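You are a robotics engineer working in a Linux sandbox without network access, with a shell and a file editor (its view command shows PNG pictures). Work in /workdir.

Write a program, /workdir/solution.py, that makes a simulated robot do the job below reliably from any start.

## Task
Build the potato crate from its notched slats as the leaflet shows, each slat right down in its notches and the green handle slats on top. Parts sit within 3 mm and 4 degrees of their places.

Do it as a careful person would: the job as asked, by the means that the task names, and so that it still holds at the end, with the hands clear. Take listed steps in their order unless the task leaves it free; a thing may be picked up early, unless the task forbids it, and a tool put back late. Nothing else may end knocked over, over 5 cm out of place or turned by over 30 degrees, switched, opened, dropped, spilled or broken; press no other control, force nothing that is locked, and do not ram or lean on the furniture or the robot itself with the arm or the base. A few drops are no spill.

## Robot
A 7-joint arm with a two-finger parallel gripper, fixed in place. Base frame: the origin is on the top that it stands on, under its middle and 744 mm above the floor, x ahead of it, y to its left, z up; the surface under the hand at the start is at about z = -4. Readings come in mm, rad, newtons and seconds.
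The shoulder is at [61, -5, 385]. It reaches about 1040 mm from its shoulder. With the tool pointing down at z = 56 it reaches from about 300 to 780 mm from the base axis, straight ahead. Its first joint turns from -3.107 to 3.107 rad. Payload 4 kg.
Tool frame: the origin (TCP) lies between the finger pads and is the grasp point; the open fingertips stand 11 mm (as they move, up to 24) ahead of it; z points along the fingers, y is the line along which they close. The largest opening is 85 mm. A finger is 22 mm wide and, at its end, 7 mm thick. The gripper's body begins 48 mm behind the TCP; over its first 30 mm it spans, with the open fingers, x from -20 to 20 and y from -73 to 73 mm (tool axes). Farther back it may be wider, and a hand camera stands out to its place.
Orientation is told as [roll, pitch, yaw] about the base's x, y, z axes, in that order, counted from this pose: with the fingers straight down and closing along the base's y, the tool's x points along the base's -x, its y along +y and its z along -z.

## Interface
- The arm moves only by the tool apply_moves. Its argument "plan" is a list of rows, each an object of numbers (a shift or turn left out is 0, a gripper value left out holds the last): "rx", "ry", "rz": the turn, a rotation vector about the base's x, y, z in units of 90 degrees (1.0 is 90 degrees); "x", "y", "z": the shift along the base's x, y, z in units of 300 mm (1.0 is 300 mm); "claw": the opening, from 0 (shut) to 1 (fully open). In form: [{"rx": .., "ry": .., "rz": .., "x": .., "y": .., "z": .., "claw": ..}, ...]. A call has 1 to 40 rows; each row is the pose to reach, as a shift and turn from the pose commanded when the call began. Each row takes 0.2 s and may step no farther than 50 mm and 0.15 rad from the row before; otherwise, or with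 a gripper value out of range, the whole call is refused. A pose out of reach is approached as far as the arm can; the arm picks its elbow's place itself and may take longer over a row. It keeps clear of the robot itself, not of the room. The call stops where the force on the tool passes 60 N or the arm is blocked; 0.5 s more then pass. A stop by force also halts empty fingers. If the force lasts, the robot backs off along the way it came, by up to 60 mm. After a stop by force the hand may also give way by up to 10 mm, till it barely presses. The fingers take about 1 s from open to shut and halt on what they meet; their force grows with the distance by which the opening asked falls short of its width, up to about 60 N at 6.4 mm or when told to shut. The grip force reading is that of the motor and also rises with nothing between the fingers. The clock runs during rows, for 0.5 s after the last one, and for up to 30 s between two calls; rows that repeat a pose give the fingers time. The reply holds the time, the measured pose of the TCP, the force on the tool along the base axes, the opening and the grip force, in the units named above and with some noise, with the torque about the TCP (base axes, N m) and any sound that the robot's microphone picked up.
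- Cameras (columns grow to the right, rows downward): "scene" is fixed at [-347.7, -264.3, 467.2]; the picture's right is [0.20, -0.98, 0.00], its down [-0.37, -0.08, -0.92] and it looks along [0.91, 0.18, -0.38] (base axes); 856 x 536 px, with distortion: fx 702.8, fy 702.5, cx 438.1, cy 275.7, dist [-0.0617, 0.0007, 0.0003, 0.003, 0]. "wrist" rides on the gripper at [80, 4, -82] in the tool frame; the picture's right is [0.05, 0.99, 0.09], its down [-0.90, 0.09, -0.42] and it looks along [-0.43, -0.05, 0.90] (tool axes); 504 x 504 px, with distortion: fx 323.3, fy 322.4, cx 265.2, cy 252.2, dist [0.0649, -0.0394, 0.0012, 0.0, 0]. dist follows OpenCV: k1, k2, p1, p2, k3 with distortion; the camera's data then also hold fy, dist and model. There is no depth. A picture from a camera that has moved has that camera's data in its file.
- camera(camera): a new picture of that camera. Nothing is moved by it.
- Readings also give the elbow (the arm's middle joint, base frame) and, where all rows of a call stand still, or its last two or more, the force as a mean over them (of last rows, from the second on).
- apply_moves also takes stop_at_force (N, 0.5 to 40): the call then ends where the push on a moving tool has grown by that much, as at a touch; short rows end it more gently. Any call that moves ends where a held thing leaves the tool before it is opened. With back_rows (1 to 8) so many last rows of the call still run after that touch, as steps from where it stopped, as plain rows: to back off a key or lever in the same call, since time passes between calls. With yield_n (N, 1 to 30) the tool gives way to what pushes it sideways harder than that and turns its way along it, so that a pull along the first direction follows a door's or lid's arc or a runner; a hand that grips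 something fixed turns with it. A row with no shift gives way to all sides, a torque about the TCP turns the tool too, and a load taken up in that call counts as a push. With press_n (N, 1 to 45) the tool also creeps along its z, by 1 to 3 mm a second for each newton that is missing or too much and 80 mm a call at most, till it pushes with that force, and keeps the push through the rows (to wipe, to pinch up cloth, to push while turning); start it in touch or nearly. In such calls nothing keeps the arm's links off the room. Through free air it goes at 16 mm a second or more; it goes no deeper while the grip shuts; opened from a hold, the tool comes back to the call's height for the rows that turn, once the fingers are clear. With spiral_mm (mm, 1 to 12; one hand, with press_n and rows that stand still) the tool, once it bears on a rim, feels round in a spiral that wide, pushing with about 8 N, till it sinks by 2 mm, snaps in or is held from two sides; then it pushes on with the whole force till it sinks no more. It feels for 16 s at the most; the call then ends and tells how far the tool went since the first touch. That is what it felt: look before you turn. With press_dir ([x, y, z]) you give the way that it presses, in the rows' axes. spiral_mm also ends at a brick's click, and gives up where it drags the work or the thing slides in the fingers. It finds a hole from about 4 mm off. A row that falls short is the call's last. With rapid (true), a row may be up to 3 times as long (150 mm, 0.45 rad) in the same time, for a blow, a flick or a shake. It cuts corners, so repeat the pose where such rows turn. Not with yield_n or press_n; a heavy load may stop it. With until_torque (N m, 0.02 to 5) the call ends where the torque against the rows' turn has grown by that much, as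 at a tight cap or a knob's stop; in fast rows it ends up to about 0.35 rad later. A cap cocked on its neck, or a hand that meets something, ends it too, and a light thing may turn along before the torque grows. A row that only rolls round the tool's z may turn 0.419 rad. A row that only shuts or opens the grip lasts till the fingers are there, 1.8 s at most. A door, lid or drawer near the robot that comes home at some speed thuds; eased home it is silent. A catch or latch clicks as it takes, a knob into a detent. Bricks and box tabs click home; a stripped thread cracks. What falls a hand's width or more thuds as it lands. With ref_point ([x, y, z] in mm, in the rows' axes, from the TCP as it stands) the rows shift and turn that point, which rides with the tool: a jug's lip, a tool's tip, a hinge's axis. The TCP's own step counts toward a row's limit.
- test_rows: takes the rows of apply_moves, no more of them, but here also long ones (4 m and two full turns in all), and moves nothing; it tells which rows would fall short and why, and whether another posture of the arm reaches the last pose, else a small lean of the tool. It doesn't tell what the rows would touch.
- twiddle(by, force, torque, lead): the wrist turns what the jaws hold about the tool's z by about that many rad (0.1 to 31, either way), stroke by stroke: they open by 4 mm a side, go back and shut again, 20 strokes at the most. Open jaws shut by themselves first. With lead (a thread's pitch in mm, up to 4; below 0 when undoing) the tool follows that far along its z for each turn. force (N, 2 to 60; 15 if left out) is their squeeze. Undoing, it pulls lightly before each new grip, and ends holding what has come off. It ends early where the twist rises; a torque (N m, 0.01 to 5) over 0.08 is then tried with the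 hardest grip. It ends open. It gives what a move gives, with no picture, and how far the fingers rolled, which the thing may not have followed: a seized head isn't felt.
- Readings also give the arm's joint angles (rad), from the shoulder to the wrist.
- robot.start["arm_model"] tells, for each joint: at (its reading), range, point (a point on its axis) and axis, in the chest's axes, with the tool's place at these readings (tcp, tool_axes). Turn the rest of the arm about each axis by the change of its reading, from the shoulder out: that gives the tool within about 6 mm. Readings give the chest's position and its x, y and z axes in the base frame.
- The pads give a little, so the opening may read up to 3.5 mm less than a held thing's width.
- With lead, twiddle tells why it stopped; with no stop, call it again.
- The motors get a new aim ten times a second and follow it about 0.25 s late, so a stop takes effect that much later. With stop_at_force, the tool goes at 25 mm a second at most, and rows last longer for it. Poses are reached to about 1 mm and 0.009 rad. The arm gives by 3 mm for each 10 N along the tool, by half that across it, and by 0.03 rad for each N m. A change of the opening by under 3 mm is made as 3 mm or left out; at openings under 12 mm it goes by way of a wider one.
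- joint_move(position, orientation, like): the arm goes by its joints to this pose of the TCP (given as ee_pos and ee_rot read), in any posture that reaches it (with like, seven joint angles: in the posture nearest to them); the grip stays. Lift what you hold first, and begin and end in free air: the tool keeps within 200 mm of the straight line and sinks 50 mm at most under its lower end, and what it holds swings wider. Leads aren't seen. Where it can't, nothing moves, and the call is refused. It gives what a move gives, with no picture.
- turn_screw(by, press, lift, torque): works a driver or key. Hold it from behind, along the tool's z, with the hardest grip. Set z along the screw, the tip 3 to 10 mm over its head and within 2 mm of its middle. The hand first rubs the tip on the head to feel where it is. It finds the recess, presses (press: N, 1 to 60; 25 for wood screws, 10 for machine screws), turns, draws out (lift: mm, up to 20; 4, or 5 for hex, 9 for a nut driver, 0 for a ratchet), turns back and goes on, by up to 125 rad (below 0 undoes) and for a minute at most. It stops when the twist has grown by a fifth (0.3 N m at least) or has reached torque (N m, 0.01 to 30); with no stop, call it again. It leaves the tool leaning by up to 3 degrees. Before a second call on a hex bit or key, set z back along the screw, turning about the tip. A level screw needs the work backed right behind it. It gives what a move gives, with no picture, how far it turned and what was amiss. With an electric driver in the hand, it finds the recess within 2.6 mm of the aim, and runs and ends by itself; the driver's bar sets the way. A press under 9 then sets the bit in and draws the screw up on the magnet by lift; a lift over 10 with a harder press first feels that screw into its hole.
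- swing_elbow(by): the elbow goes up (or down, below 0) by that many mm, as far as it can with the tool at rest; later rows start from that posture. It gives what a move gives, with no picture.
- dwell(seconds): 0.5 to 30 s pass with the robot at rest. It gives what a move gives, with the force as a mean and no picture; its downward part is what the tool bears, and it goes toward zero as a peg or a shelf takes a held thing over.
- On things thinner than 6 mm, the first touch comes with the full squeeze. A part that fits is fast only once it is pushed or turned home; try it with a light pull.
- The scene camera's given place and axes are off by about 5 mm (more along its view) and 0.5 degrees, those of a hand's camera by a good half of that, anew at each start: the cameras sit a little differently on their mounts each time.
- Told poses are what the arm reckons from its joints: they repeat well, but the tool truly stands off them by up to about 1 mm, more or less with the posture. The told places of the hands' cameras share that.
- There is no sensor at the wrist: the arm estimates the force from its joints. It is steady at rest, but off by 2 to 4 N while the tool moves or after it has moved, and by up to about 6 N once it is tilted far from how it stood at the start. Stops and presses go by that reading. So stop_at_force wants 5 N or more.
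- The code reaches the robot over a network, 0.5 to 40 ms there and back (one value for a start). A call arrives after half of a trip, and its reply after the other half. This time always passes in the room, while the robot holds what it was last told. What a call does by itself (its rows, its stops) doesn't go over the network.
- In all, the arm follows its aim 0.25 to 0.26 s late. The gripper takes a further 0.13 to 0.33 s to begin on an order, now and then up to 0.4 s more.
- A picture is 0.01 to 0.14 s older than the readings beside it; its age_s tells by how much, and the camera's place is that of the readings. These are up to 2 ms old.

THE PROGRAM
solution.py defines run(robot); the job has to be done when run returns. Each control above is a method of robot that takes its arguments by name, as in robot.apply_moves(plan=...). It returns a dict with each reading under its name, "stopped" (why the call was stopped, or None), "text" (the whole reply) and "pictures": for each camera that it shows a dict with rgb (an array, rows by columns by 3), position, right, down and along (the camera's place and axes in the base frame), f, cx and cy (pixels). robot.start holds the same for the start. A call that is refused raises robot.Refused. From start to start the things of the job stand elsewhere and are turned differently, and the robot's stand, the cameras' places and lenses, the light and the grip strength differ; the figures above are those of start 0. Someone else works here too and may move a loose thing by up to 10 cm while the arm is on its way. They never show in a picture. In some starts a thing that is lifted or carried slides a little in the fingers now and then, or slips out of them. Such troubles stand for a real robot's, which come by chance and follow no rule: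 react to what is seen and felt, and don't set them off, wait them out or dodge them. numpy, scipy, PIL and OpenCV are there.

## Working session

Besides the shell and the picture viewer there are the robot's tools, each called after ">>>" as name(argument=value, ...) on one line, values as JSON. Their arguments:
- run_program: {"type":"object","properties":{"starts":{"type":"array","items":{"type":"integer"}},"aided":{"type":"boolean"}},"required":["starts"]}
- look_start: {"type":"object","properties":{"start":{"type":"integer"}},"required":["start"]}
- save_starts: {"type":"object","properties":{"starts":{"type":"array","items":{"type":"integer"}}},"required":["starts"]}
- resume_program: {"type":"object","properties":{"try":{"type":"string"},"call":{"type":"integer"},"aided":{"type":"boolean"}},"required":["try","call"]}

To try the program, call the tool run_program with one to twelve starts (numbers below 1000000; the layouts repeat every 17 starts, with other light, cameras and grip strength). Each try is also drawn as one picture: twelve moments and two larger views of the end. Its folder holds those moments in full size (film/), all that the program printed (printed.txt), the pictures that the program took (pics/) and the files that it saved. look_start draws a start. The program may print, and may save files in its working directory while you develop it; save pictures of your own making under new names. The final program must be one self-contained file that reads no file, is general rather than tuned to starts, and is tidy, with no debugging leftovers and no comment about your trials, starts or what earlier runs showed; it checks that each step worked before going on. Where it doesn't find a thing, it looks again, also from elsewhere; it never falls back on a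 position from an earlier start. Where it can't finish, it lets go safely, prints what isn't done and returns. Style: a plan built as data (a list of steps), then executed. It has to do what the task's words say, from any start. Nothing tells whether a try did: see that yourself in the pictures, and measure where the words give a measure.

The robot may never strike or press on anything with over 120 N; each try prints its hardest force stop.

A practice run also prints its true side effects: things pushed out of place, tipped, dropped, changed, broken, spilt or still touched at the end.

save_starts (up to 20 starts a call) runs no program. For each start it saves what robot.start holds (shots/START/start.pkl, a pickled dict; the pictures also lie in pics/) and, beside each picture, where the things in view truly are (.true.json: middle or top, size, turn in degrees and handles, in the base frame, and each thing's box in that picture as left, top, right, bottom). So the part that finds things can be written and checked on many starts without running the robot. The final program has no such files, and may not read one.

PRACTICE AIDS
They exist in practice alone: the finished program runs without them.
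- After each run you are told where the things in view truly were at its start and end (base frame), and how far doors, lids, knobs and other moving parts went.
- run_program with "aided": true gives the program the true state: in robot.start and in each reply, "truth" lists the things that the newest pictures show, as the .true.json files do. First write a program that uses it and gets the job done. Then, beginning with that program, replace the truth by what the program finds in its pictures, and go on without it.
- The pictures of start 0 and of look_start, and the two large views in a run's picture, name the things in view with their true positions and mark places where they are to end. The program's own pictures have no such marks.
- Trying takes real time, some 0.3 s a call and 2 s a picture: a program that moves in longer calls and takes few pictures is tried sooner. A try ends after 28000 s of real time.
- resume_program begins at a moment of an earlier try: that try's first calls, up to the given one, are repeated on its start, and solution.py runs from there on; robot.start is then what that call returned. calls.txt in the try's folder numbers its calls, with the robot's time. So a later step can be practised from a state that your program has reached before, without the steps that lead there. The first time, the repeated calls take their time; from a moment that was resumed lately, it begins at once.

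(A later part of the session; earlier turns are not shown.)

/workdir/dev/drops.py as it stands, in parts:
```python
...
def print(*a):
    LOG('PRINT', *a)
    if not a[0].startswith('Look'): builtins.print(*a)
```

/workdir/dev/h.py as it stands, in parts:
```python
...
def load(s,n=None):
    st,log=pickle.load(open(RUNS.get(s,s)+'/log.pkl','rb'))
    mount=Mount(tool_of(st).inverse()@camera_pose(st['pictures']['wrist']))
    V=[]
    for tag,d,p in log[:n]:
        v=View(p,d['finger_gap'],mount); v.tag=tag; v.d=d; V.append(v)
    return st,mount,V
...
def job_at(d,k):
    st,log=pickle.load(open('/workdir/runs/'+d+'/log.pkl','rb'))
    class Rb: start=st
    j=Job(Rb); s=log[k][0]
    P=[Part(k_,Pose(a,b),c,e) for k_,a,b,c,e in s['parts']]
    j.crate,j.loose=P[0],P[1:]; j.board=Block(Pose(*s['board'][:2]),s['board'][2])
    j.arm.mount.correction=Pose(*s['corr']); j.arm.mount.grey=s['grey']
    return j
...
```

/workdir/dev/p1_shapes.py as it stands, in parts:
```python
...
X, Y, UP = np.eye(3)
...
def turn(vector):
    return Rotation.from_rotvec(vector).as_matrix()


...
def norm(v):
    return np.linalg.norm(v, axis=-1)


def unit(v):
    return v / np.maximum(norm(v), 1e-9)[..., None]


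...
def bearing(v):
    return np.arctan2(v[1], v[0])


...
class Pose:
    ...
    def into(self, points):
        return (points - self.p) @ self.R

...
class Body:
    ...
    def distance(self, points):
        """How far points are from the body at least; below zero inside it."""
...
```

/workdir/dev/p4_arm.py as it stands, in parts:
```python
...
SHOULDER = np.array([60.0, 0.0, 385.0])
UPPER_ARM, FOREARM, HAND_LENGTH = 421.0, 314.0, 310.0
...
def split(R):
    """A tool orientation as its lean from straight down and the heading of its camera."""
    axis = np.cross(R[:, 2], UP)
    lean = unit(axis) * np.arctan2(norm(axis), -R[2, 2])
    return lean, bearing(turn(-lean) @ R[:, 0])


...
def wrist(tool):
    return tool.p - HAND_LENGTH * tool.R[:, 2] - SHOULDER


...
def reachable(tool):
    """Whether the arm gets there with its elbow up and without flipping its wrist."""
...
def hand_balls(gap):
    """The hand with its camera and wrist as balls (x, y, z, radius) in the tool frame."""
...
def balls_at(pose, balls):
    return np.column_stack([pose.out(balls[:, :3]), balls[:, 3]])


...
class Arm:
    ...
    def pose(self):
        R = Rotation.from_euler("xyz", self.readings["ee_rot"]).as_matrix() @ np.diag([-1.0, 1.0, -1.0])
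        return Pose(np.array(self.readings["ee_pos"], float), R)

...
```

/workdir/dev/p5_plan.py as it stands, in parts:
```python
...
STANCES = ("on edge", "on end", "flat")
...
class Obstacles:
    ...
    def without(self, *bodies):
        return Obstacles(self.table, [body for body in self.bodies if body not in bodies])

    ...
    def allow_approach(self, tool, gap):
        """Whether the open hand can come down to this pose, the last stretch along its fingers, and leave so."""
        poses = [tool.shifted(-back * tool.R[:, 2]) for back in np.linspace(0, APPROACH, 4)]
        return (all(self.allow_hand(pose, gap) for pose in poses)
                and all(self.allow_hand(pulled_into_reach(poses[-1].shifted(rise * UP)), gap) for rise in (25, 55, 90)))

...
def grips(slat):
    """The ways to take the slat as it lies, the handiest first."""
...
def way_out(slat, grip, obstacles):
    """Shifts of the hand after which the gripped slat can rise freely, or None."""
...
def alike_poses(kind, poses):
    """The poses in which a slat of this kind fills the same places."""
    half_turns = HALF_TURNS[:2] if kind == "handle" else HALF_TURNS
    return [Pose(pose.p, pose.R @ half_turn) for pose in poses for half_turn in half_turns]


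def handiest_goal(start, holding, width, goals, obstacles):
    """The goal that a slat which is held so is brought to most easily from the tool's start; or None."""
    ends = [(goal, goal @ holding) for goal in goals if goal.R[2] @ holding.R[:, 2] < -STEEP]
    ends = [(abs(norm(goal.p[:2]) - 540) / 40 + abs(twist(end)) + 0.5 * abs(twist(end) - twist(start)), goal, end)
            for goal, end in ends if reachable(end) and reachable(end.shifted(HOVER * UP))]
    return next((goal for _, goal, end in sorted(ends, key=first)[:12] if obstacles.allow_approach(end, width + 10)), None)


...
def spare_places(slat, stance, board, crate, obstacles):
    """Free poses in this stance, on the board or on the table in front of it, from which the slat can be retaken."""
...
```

View /tmp/m.png

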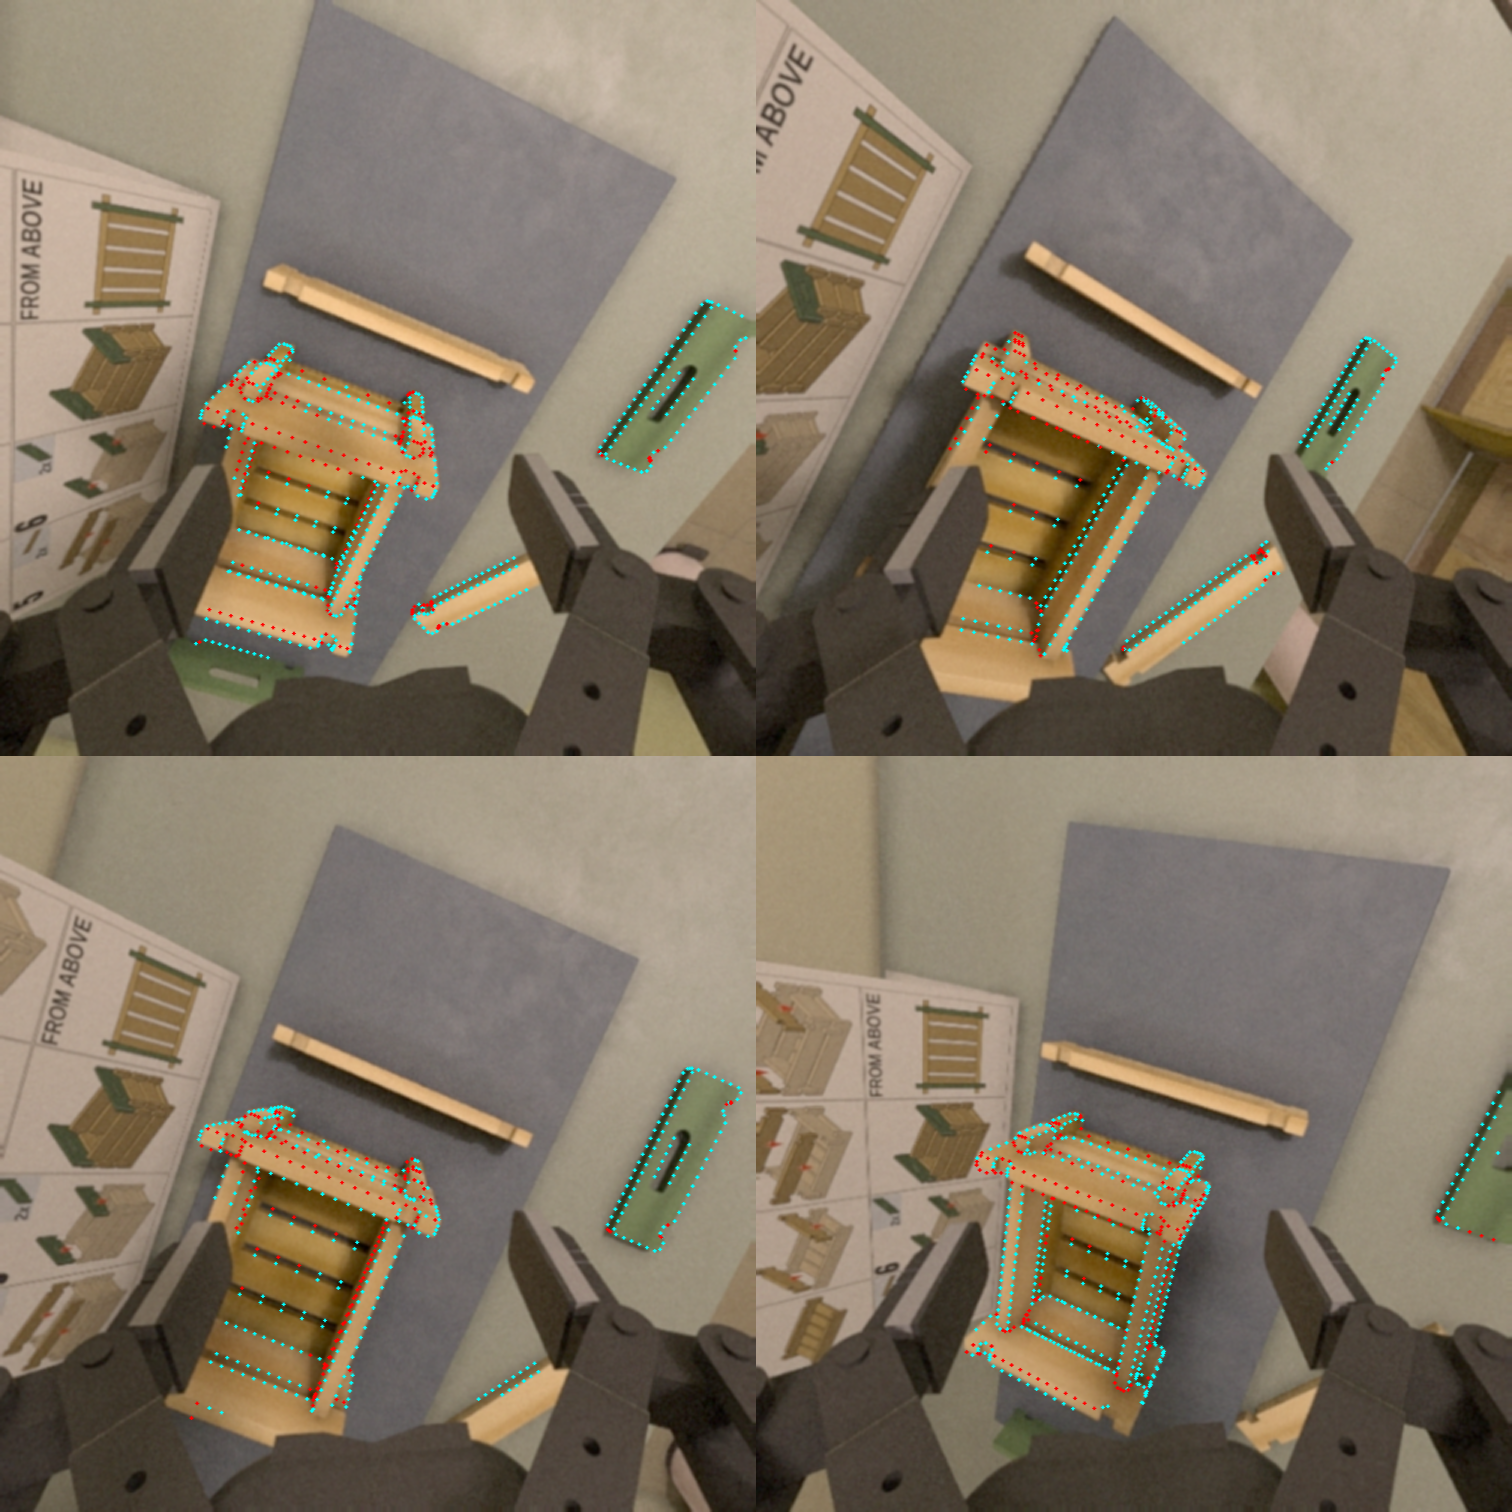

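```bash
cd /workdir && f=runs/022_start25/log.txt; for n in $(grep -n "held up" $f | cut -d: -f1 | sed -n '1p;3p;4p'); do sed -n "$((n-12)),${n}p" $f | grep -vE "refit|picture|review" | cut -c1-260; echo; done
```

```text
   18     #140 apply 10 [505.9, 35.9, 255.8] F [1. 2. 1.] gap 85.3 q [ 0.2  0.6  0.1  1.5 -0.   1.2 -0. ] t 231.7  
   18     #142 apply 10 [438.3, -52.2, 236.7] F [2. 0. 1.] gap 85.3 q [-0.5  0.5 -0.   2.  -0.6  0.9  0.6] t 234.2  
   18 < examine [v47, v48, v49]
   18 > put_in Move(slat=short[477.8  31.7  63.9] yaw-126.8 up[-0.    0.85  0.52], grip=faces1 lean0.00 pitch0.25 tcp[ 0.  0. 15.] open31 cost2.7, way_out=[array([ 0.,  0., 20.])], goal=P[481.3  28.3  62.8]) [v47, v48, v49]
   18 > pick Move(slat=short[477.8  31.7  63.9] yaw-126.8 up[-0.    0.85  0.52], grip=faces1 lean0.00 pitch0.25 tcp[ 0.  0. 15.] open31 cost2.7, way_out=[array([ 0.,  0., 20.])], goal=P[481.3  28.3  62.8]) [v47, v48, v49]
   18     #144 apply 1 [438.5, -52.1, 236.7] F [2. 0. 1.] gap 31.3 q [-0.5  0.5 -0.   2.  -0.6  0.9  0.6] t 235.8  
   18     #145 apply 22 [440.6, 76.1, 99.0] F [2. 2. 3.] gap 31.3 q [ 1.5  1.3  0.9  2.1 -0.2  0.3 -0. ] t 240.8 stopped in row 22: the arm was blocked (forearm on something outside); the commanded pose is now the measured one 
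   18 PRINT Looking again: the hand was held up on its way.

  353     #981 apply 10 [419.8, -106.5, 259.9] F [ 2.  1. -2.] gap 85.3 q [ 0.1  0.5  0.5  1.8 -0.2  1.1  0.2] t 1753.0  
  353     #983 apply 10 [329.0, -166.2, 243.8] F [1. 1. 1.] gap 85.3 q [-0.5  0.4  0.5  2.2 -0.7  1.   0.9] t 1755.6  
  353 < examine [v360, v361, v362]
  354 > pick Move(slat=short[ 390.7 -102.6   67.4] yaw-123.2 up[-0.61  0.79 -0.03], grip=faces1 lean0.14 pitch0.75 tcp[22.  0. 16.] open36 cost6.2, way_out=[array([ 0.,  0., 20.])], goal=P[ 415.  -298.5   21.4]) [v360, v361, v362]
  354     #985 apply 1 [329.2, -165.8, 243.4] F [-0.  1. -0.] gap 36.7 q [-0.5  0.4  0.5  2.2 -0.7  1.   0.9] t 1757.5  
  354     #986 apply 20 [377.5, -43.1, 113.9] F [0. 2. 1.] gap 36.7 q [ 1.4  1.4  1.   2.4 -0.9  0.2  0. ] t 1762.6 stopped in row 20: the arm was blocked (forearm on something outside); the commanded pose is now the measured one 
  354 PRINT Looking again: the hand was held up on its way.

  420     #1081 apply 10 [330.0, -166.5, 243.6] F [1. 1. 0.] gap 85.3 q [-0.5  0.4  0.6  2.2 -0.7  1.   0.9] t 1953.3  
  420 < examine [v403, v404, v405]
  421 > pick Move(slat=short[ 391.1 -103.    68.2] yaw-123.2 up[-0.61  0.79 -0.03], grip=faces1 lean0.14 pitch0.75 tcp[22.  0. 16.] open36 cost6.2, way_out=[array([ 0.,  0., 20.])], goal=P[ 415.  -298.5   21.4]) [v403, v404, v405]
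  421     #1083 apply 1 [329.9, -166.1, 243.4] F [1. 1. 0.] gap 36.5 q [-0.5  0.4  0.6  2.2 -0.7  1.   0.9] t 1955.3  
  421     #1084 apply 20 [377.5, -43.7, 115.3] F [2. 2. 0.] gap 36.5 q [ 1.4  1.4  1.1  2.4 -1.   0.3  0.1] t 1960.5 stopped in row 20: the arm was blocked (forearm on something outside); the commanded pose is now the measured one 
  421 PRINT Looking again: the hand was held up on its way.
```

```bash
cd /workdir && cat >> dev/h.py <<'E'
def fk_points(m,q):
    P=np.array(m['point']+[m['tcp']],float)
    for i in reversed(range(7)):
        pt=np.array(m['point'][i]); P[i+1:]=pt+(P[i+1:]-pt)@turn(np.multiply(m['axis'][i],q[i]-m['at'][i])).T
    return P+[0,0,385]
E
cat > /tmp/a.py <<'E'
exec(open('/workdir/dev/h.py').read())
st,log=pickle.load(open('/workdir/runs/022_start25/log.pkl','rb'))
for q in ([ 1.5,1.3,0.9,2.1,-0.2,0.3,0],[ 1.4,1.4,1.,2.4,-0.9,0.2,0.]): print(fk_points(st['arm_model'],q)[3:].round())
cv2.imwrite('/tmp/m.png',st['pictures']['scene']['rgb'][...,::-1]); print({k:v for k,v in st['pictures']['scene'].items() if k in('position','along')})
E
OMP_NUM_THREADS=1 python /tmp/a.py
```

```text
[[ 97. 405. 493.]
 [228. 326. 352.]
 [297. 284. 283.]
 [373. 182. 174.]
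 [437.  94.  83.]]
[[139. 408. 451.]
 [229. 253. 345.]
 [276. 173. 293.]
 [321.  44. 198.]
 [359. -67. 117.]]
{'position': array([ 789.5, -925.9,  553.2]), 'along': array([-0.21,  0.85, -0.48])}
```

View /tmp/m.png

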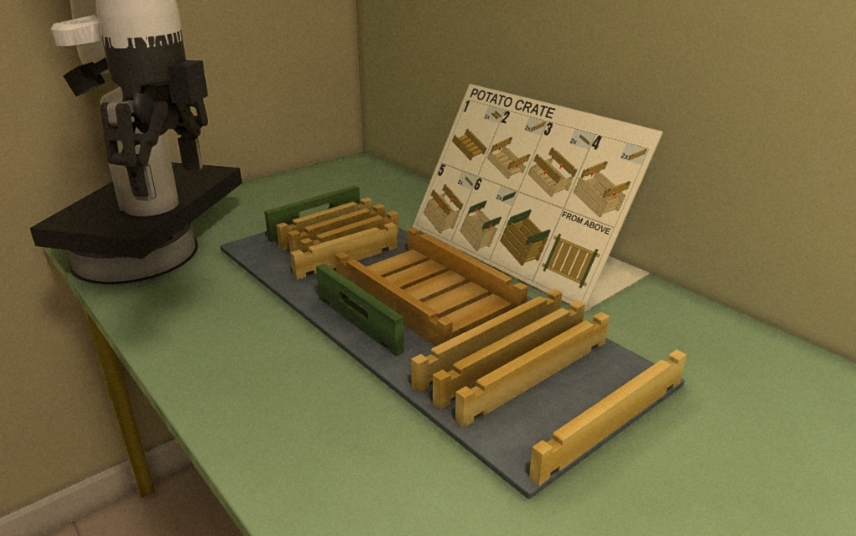

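```bash
cd /workdir && cat > /tmp/a.py <<'E'
exec(open('/workdir/dev/h.py').read())
import re
def elbow(tool):
    way=wrist(tool); span=norm(way); a=np.clip((span**2+UPPER_ARM**2-FOREARM**2)/(2*span),0,UPPER_ARM)
    out=unit(np.cross(way,np.cross(way,tool.R[:,2])))
    return SHOULDER+a*unit(way)+np.sqrt(UPPER_ARM**2-a**2)*out
for d in sorted(glob.glob('/workdir/runs/012_*')+glob.glob('/workdir/runs/013_*')+glob.glob('/workdir/runs/022_*')):
    st,log=pickle.load(open(d+'/log.pkl','rb')); b=log[-1][0]['board']; B=Pose(*b[:2])
    L=open(d+'/log.txt').read()
    Q=np.array([[float(x) for x in m.split()] for m in re.findall(r' q \[([^\]]*)\]',L)])
    P=np.array([fk_points(st['arm_model'],q) for q in Q])
    E=P[:,3]; T=[Pose(p[7],np.column_stack([X,Y,unit(p[7]-p[6])])) for p in P]; E2=np.array([elbow(t) for t in T])
    over=lambda E:np.abs(B.into(E)[:,0])-b[2][0]
    k=over(E).argmax()
    print(d[14:],'base',B.into(np.zeros(3))[:2].round(),'elbow beyond end max %.0f (est %.0f) p95 %.0f'%(over(E).max(),over(E2)[k],np.percentile(over(E),95)),'est max %.0f'%over(E2).max(),'err',np.percentile(over(E)-over(E2),[50,95,100]).round(),'tcp',P[k,7].round(),'blocked',L.count('blocked'))
E
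OMP_NUM_THREADS=1 python /tmp/a.py
```

```text
012_start10 base [ 436. -297.] elbow beyond end max 191 (est 134) p95 -2 est max 150 err [ 9. 56. 96.] tcp [ 261. -129.  304.] blocked 0
012_start11 base [-482. -302.] elbow beyond end max 14 (est -20) p95 -57 est max 48 err [-30.   6.  34.] tcp [281. 242. 324.] blocked 0
012_start12 base [ 476. -251.] elbow beyond end max 127 (est 30) p95 5 est max 106 err [-1. 34. 97.] tcp [ 160. -161.  354.] blocked 0
012_start13 base [ 441. -281.] elbow beyond end max 22 (est -17) p95 -40 est max 70 err [ 4. 43. 50.] tcp [ 244. -147.  331.] blocked 0
012_start14 base [-492. -264.] elbow beyond end max 87 (est 134) p95 28 est max 209 err [12. 61. 75.] tcp [413.  34. 292.] blocked 0
012_start15 base [ 476. -284.] elbow beyond end max 66 (est 96) p95 23 est max 135 err [ 3. 38. 58.] tcp [ 226. -161.  310.] blocked 0
012_start16 base [-470. -310.] elbow beyond end max 37 (est 113) p95 10 est max 113 err [-5. 29. 33.] tcp [406. 121. 222.] blocked 0
012_start17 base [ 460. -291.] elbow beyond end max 98 (est 15) p95 23 est max 112 err [ 1. 36. 82.] tcp [ 224. -140.  348.] blocked 0
012_start8 base [-466. -285.] elbow beyond end max 70 (est 74) p95 3 est max 136 err [-15.  15.  31.] tcp [292.  98. 311.] blocked 0
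012_start9 base [ 411. -320.] elbow beyond end max -17 (est 84) p95 -49 est max 112 err [-16.  27.  70.] tcp [ 368. -150.  211.] blocked 0
013_start18 base [-401. -287.] elbow beyond end max 34 (est 92) p95 -46 est max 103 err [ 2. 46. 84.] tcp [317. 198. 198.] blocked 0
013_start19 base [-416. -306.] elbow beyond end max 216 (est 141) p95 30 est max 154 err [ -3.  63. 202.] tcp [307. -83. 100.] blocked 0
013_start20 base [ 420. -285.] elbow beyond end max 225 (est 223) p95 -45 est max 223 err [-1. 35. 91.] tcp [512. -37.  94.] blocked 0
013_start21 base [ 417. -297.] elbow beyond end max 238 (est 242) p95 -1 est max 242 err [ 3. 48. 66.] tcp [301. 160. 399.] blocked 0
013_start22 base [-460. -268.] elbow beyond end max 115 (est 116) p95 11 est max 178 err [ -3.  31. 111.] tcp [ 350. -282.  144.] blocked 0
013_start34 base [ 458. -292.] elbow beyond end max 103 (est 108) p95 5 est max 165 err [-8. 24. 61.] tcp [223. 164. 333.] blocked 0
022_start23 base [-478. -292.] elbow beyond end max 110 (est 159) p95 58 est max 190 err [  5.  63. 137.] tcp [328. 331. 275.] blocked 0
022_start24 base [ 479. -263.] elbow beyond end max 107 (est 110) p95 9 est max 165 err [-0. 22. 49.] tcp [354. 197. 129.] blocked 0
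022_start25 base [-466. -283.] elbow beyond end max 259 (est 223) p95 61 est max 311 err [ -2.  36. 128.] tcp [359. -52. 141.] blocked 17
022_start26 base [ 410. -319.] elbow beyond end max 124 (est 127) p95 -32 est max 130 err [ -4.  36. 126.] tcp [ 242. -194.  307.] blocked 0
022_start27 base [ 437. -295.] elbow beyond end max 70 (est 67) p95 -7 est max 200 err [-3. 37. 49.] tcp [362. 206. 160.] blocked 0
022_start28 base [-483. -301.] elbow beyond end max 229 (est 206) p95 12 est max 252 err [-4. 27. 76.] tcp [295.  66.  85.] blocked 0
```

```bash
cd /workdir && f=runs/022_start25/log.txt; grep -n "blocked" $f | cut -c1-230 | sed -n '3,17p' | awk '{$2="";print}' | sed 's/the commanded.*//' | sed -n '1p;4,7p'; n=$(grep -n "does not go into" $f | head -1 | cut -d: -f1); sed -n "$((n-110)),$((n-40))p" $f | grep -vE "refit|picture|review|apply|> (meas|count)" | cut -c1-300; echo; tail -60 $f | grep -vE "picture|review|> (meas|count)" | cut -c1-250 | head -36
```

```text
244:  #147 apply 8 [437.3, 65.9, 117.4] F [2. 2. 2.] gap 31.3 q [ 1.5 1.3 1. 2.2 -0.1 0.3 -0. ] t 242.6 stopped in row 2: the arm was blocked; 
283:  #168 apply 8 [439.2, 69.8, 150.8] F [2. 2. 2.] gap 31.3 q [ 1.5 1.2 1. 2.2 -0.1 0.4 -0. ] t 275.5 stopped in row 3: the arm was blocked; 
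1890:  #986 apply 20 [377.5, -43.1, 113.9] F [0. 2. 1.] gap 36.7 q [ 1.4 1.4 1. 2.4 -0.9 0.2 0. ] t 1762.6 stopped in row 20: the arm was blocked (forearm on something outside); 
1893:  #987 apply 4 [369.3, -35.8, 127.8] F [2. 2. 2.] gap 36.7 q [ 1.5 1.4 1.1 2.4 -0.8 0.3 -0. ] t 1763.7 stopped in row 3: the arm was blocked (forearm on something outside); 
1894:  #988 apply 7 [368.8, -43.7, 155.3] F [2. 2. 1.] gap 36.7 q [ 1.5 1.3 1.2 2.4 -0.8 0.4 -0. ] t 1764.7 stopped in row 3: the arm was blocked (forearm on something outside); 
  142   MISPLACED 176.5
  142 < count_seated 4
  149   MISPLACED 176.5
  149 < count_seated 4
  149 < search (['short'], 4, [crate[571.6 -40.   10.4] yaw-37.0 up[-0.  0.  1.], handle[ 491.5 -146.6   39.6] yaw143.2 up[0.   0.01 1.  ], handle[296.8 167.1  40.3] yaw53.1 up[-0.  0.  1.], long[ 765.1 -219.8   33.7] yaw53.3 up[0. 0. 1.], long[ 863.  -291.5   32.7] yaw-126.7 up[-0. -0.  1.], short[
  149 > examine short[ 453.2 -327.5   22.4] yaw140.6 up[ 0.   -0.01  1.  ]
  149 < examine [v207]
  149 > put_in Move(slat=short[ 453.5 -327.3   22.3] yaw140.6 up[ 0.   -0.01  1.  ], grip=faces1 lean0.00 pitch0.00 tcp[ 0.  0. 13.] open31 cost0.0, way_out=[array([ 0.,  0., 20.])], goal=P[ 662.3 -108.5  123. ]) [v207]
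  149 > pick Move(slat=short[ 453.5 -327.3   22.3] yaw140.6 up[ 0.   -0.01  1.  ], grip=faces1 lean0.00 pitch0.00 tcp[ 0.  0. 13.] open31 cost0.0, way_out=[array([ 0.,  0., 20.])], goal=P[ 662.3 -108.5  123. ]) [v207]
  149 < measure_load (array([ 0.29,  0.  , 12.97]), array([ 0. ,  0.3, -0. ]), 'nominal', array([ 0.  ,  0.  , 13.15]), <n126 e0.78 x0.56 c0.00>, crate[572.  -39.3  10.4] yaw-36.9 up[-0.  0.  1.])
  149 > lower P[ 662.9 -107.6  123. ]
  149 < measure_load (array([ 0.01, -0.14, 13.49]), array([ 0.1,  0.1, -0. ]), 'nominal', array([ 0.  ,  0.  , 13.15]), <n126 e0.76 x0.53 c0.00>, crate[572.2 -39.3  10.5] yaw-36.8 up[-0.  0.  1.])
  149 < lower 45.565818470681705
  149 < measure_load (array([ 0.04, -0.18, 13.5 ]), array([ 0.1,  0.2, -0.1]), 'nominal', array([ 0.  ,  0.  , 13.15]), <n151 e0.70 x0.49 c0.00>, crate[572.3 -39.7  10.6] yaw-36.8 up[-0.  0.  1.])
  149 > lower P[ 663.4 -107.7  123.2]
  149 < measure_load (array([ 0.16, -0.16, 13.15]), array([ 0.1,  0.3, -0.1]), 'nominal', array([ 0.  ,  0.  , 13.15]), <n141 e0.77 x0.49 c0.00>, crate[572.5 -39.6  10.6] yaw-36.7 up[-0. -0.  1.])
  149 < lower 45.75169385833283
  149 < measure_load (array([ 0.31, -0.25, 13.54]), array([ 0.1,  0.5, -0.1]), 'nominal', array([ 0.  ,  0.  , 13.15]), <n150 e0.66 x0.37 c0.00>, crate[572.6 -39.9  10.4] yaw-36.8 up[-0.  0.  1.])
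  149 > lower P[ 665.5 -105.5  123. ]

  709 < examine [v724, v725, v726]
  711 > pick Move(slat=handle[ 450.5 -324.5    6. ] yaw-36.3 up[-0. -1.  0.], grip=faces0 lean0.00 pitch0.00 tcp[57.  0. 15.] open75 cost1.8, way_out=[array([ 0.,  0., 20.])], goal=P[ 451.  -325.5    5.5]) [v724, v725, v726]
  711     #2102 apply 1 [368.3, -365.0, 179.8] F [1. 1. 0.] gap 75.9 q [-0.9  0.7  0.3  1.7 -0.8  1.   0.8] t 3753.7  
  711     #2103 apply 9 [496.5, -358.7, 75.7] F [1. 0. 0.] gap 75.9 q [-0.4  1.   0.5  1.4 -0.5  0.8  0.4] t 3756.1  
  711   refit handle [ 0.2 -0.3  0. ] (handle[ 450.7 -324.7    6.1] yaw-36.3 up[-0. -1.  0.], <n371 e0.87 x0.73 c0.00>)
  711     #2105 apply 7 [496.2, -358.3, 21.4] F [0. 2. 1.] gap 75.9 q [-0.5  1.1  0.4  1.4 -0.6  0.7  0.5] t 3759.2  
  711     #2106 apply 1 [496.6, -358.6, 21.7] F [-0.  1.  1.] gap 59.7 q [-0.5  1.1  0.4  1.4 -0.6  0.7  0.5] t 3761.4  
  711 > put_down P[ 451.  -325.5    5.5] [array([ 0.,  0., 20.])]
  711     #2107 apply 5 [496.8, -359.6, 66.4] F [ 1.  1. -1.] gap 59.7 q [-0.4  1.   0.5  1.4 -0.6  0.8  0.4] t 3762.9  
  711 < measure_load (array([ 57.05, -16.25,   0.56]), array([-0. , -0. , -0.4]), 'nominal', array([ 57.  , -15.19,   0.  ]), <n0 e0.00 x0.00 c0.00>, crate[572.8 -40.2  10.4] yaw-36.9 up[-0. -0.  1.])
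  711 > lower P[ 451.  -325.5    5.5]
  711     #2109 apply 1 [496.0, -360.1, 49.3] F [2. 0. 0.] gap 59.7 q [-0.5  1.1  0.4  1.4 -0.6  0.8  0.5] t 3763.7  
  711     #2110 apply 22 [497.4, -359.3, 21.7] F [2. 2. 2.] gap 59.7 q [-0.5  1.1  0.4  1.4 -0.6  0.7  0.5] t 3767.2 stopped in row 15: the force on the tool changed by as much as was asked; the commanded pose now lies on the row's line, as far along
  711     #2111 apply 1 [496.2, -358.9, 24.1] F [ 0.  2. -1.] gap 59.7 q [-0.4  1.1  0.4  1.4 -0.6  0.7  0.5] t 3768.1  
  711 < lower -0.00885407057755927
  711 > release
  711     #2112 apply 1 [496.3, -359.0, 24.2] F [ 2.  3. -1.] gap 71.3 q [-0.5  1.1  0.4  1.4 -0.6  0.7  0.5] t 3769.0  
  711     #2113 apply 4 [496.4, -358.6, 79.0] F [2. 0. 0.] gap 71.3 q [-0.4  1.   0.5  1.4 -0.5  0.8  0.4] t 3770.3  
  711 < release handle[ 450.2 -325.2    7.6] yaw-37.0 up[ 0.   -1.   -0.01]
  714 > examine handle[ 451.  -325.5    5.5] yaw-36.9 up[-0. -1. -0.]
  714     #2114 apply 9 [445.2, -227.8, 165.5] F [1. 1. 2.] gap 71.3 q [ 0.4  0.9  0.9  2.  -0.3  0.4  0.1] t 3774.9  
  714     #2115 apply 1 [445.1, -227.9, 165.5] F [0. 1. 2.] gap 85.3 q [ 0.4  0.9  0.9  2.  -0.3  0.4  0.1] t 3776.0  
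  714     #2117 apply 10 [478.2, -337.6, 197.6] F [1. 2. 1.] gap 85.3 q [-0.3  1.   0.7  1.2 -0.4  1.4  0.3] t 3778.6  
  714     #2119 apply 9 [368.3, -365.8, 179.6] F [0. 1. 1.] gap 85.3 q [-0.9  0.8  0.5  1.7 -0.9  1.1  0.8] t 3780.9  
  714   refit handle [-0.2  0.6  0.5] (handle[ 450.8 -324.9    6. ] yaw-37.0 up[-0. -1.  0.], <n287 e0.86 x0.74 c0.00>)
  714 < examine [v729, v730, v731]
  716 > pick Move(slat=handle[ 450.8 -324.9    6. ] yaw-37.0 up[-0. -1.  0.], grip=faces0 lean0.00 pitch0.00 tcp[57.  0. 15.] open75 cost1.8, way_out=[array([ 0.,  0., 20.])], goal=P[ 451.  -325.5    5.5]) [v729, v730, v731]
  716     #2121 apply 1 [368.5, -365.6, 179.6] F [0. 1. 1.] gap 75.9 q [-0.8  0.8  0.5  1.7 -0.9  1.1  0.8] t 3784.2  
  716     #2122 apply 9 [496.1, -359.3, 75.9] F [2. 1. 1.] gap 75.9 q [-0.4  1.1  0.6  1.4 -0.7  0.9  0.5] t 3786.5  
  716   refit handle [ 0.  -0.2 -0.1] (handle[ 450.8 -325.1    5.9] yaw-37.1 up[-0. -1. -0.], <n371 e0.87 x0.75 c0.00>)
  716     #2124 apply 7 [496.5, -359.2, 21.7] F [1. 2. 2.] gap 75.9 q [-0.4  1.1  0.5  1.4 -0.7  0.8  0.5] t 3789.4  
  716     #2125 apply 1 [496.6, -358.9, 21.9] F [2. 1. 1.] gap 59.7 q [-0.4  1.1  0.5  1.4 -0.7  0.8  0.5] t 3791.2  
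  716 > put_down P[ 451.  -325.5    5.5] [array([ 0.,  0., 20.])]
  716     #2126 apply 5 [496.1, -360.7, 66.3] F [ 2.  1. -2.] gap 59.7 q [-0.4  1.1  0.6  1.4 -0.7  0.9  0.5] t 3792.7  
  716 < measure_load (array([ 56.62, -16.16,   0.15]), array([-0.1,  0.2, -0.6]), 'nominal', array([ 57.  , -15.19,   0.  ]), <n0 e0.00 x0.00 c0.00>, crate[572.8 -40.2  10.4] yaw-36.9 up[-0. -0.  1.])
  716 > lower P[ 451.  -325.5    5.5]
```

```bash
cd /workdir && cat > /tmp/a.py <<'E'
exec(open('/workdir/dev/h.py').read())
j=job_at('022_start25',729); s=j.loose[0]; print(s,s.scale)
ob=j.obstacles
for st in STANCES: print(st,len(spare_places(s,st,j.board,j.crate,ob)))
G=grips(s); ok=[g for g in G if ob.allow_approach(s.pose@g.reaching,g.opening)]
print(Counter((g.by_faces,g.pitch) for g in ok))
P=spare_places(s,'on end',j.board,j.crate,ob)
for g in [g for g in ok if abs(g.pitch)>.4][:6]:
    print(g,handiest_goal(s.pose@g.reaching,g.holding,g.width,alike_poses('handle',P),ob.without(s)),way_out(s,g,ob.without(s)))
for g in [g for g in G if abs(g.pitch)>.4 and not g.by_faces and not g.lean and g.tcp[0]==12][:12]:
    t=s.pose@g.reaching; b=balls_at(t,hand_balls(round(g.opening))); d=s.distance(b[:,:3])-b[:,3]
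    print(g,reachable(t),(b[:,2]-b[:,3]-ob.table).min().round(1),d.min().round(1),hand_balls(round(g.opening))[d.argmin()])
E
OMP_NUM_THREADS=1 python /tmp/a.py
```

```text
handle[ 451.  -325.5    5.5] yaw-36.9 up[-0. -1. -0.] 1.0623892044925358
on edge 56
on end 66
flat 116
Counter({(False, 0): 80, (False, 0.25): 80, (False, -0.25): 53, (False, 0.5): 50})
faces0 lean0.00 pitch0.50 tcp[12.  0. 18.] open75 cost1.9 None [array([ 0.,  0., 20.])]
faces0 lean0.00 pitch0.50 tcp[-8.  0. 18.] open75 cost2.7 None [array([ 0.,  0., 20.])]
faces0 lean0.13 pitch0.50 tcp[12.  0. 20.] open76 cost2.7 None [array([ 0.,  0., 20.])]
faces0 lean-0.13 pitch0.50 tcp[12.  0. 20.] open76 cost2.7 None [array([ 0.,  0., 20.])]
faces0 lean0.00 pitch0.50 tcp[12.  0. 18.] open67 cost2.9 None [array([ 0.,  0., 20.])]
faces0 lean0.00 pitch0.50 tcp[12.  0. 22.] open75 cost3.4 None [array([ 0.,  0., 20.])]
faces0 lean0.00 pitch-0.50 tcp[12.  0. 18.] open75 cost1.9 False 7.4 7.8 [  3.67 -37.5   14.71   0.  ]
faces0 lean0.00 pitch0.50 tcp[12.  0. 18.] open75 cost1.9 True 7.4 7.8 [ 11.   -37.5   14.71   0.  ]
faces0 lean0.00 pitch-0.50 tcp[12.  0. 18.] open67 cost2.9 False 5.3 3.8 [ -3.67 -33.5   17.13   0.  ]
faces0 lean0.00 pitch0.50 tcp[12.  0. 18.] open67 cost2.9 True 5.3 3.8 [  3.67 -33.5   17.13   0.  ]
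faces0 lean0.00 pitch-0.75 tcp[12.  0. 18.] open75 cost3.1 False 6.8 7.8 [ -3.67 -37.5   14.71   0.  ]
faces0 lean0.00 pitch0.75 tcp[12.  0. 18.] open75 cost3.1 False 6.8 7.8 [11.   37.5  14.71  0.  ]
faces0 lean0.00 pitch-0.50 tcp[12.  0. 22.] open75 cost3.4 False 11.7 7.8 [-11.   -37.5   14.71   0.  ]
faces0 lean0.00 pitch0.50 tcp[12.  0. 22.] open75 cost3.4 True 11.7 7.8 [ 11.   -37.5   14.71   0.  ]
faces0 lean0.00 pitch0.50 tcp[12.  0. 18.] open75 cost3.4 False 7.4 7.8 [ 11.   -37.5   14.71   0.  ]
faces0 lean0.00 pitch-0.50 tcp[12.  0. 18.] open75 cost3.4 False 7.4 7.8 [-11.   -37.5   14.71   0.  ]
faces0 lean0.00 pitch-0.75 tcp[12.  0. 18.] open67 cost4.1 False 5.0 3.8 [-11.   -33.5   17.13   0.  ]
faces0 lean0.00 pitch0.75 tcp[12.  0. 18.] open67 cost4.1 False 5.0 3.8 [ 11.   -33.5   17.13   0.  ]
```

```bash
cd /workdir && cat > /tmp/a.py <<'E'
exec(open('/workdir/dev/h.py').read())
import re
im=np.full((700,1000,3),255,np.uint8)
px=lambda s,a:(int(500+450*s),int(300-280*a))
cv2.line(im,px(-1,0),px(1,0),(0,0,0)); cv2.line(im,px(0,-1),px(0,1),(0,0,0))
for d in sorted(glob.glob('/workdir/runs/012_*')+glob.glob('/workdir/runs/013_*')+glob.glob('/workdir/runs/022_*')):
    st,log=pickle.load(open(d+'/log.pkl','rb'))
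    L=open(d+'/log.txt').read()
    Q=np.array([[float(x) for x in m.split()] for m in re.findall(r' q \[([^\]]*)\]',L)])
    prev=None
    for q in Q:
        p=fk_points(st['arm_model'],q); t=Pose(p[7],np.column_stack([X,Y,unit(p[7]-p[6])]))
        way=wrist(t); span=norm(way)
        slope=np.arctan2(way[2],norm(way[:2]))-np.arccos(min(1,(span**2+FOREARM**2-UPPER_ARM**2)/(2*span*FOREARM)))
        al,side,ab=turn(slope*Y)@turn(-bearing(way)*UP)@t.R[:,2]
        c=(0,0,255) if abs(q[4])>1.5 and q[5]<0 else (0,160,255) if abs(q[4])>1.5 else (255,0,0) if q[5]<0 else (0,180,0)
        cv2.circle(im,px(side,ab),4 if abs(q[4])>1.5 else 2,c,-1)
        if abs(q[4])>1.5 and prev: cv2.line(im,prev,px(side,ab),c)
        prev=px(side,ab)
cv2.imwrite('/tmp/m.png',im)
E
OMP_NUM_THREADS=1 python /tmp/a.py
```

```text
(no output)
```

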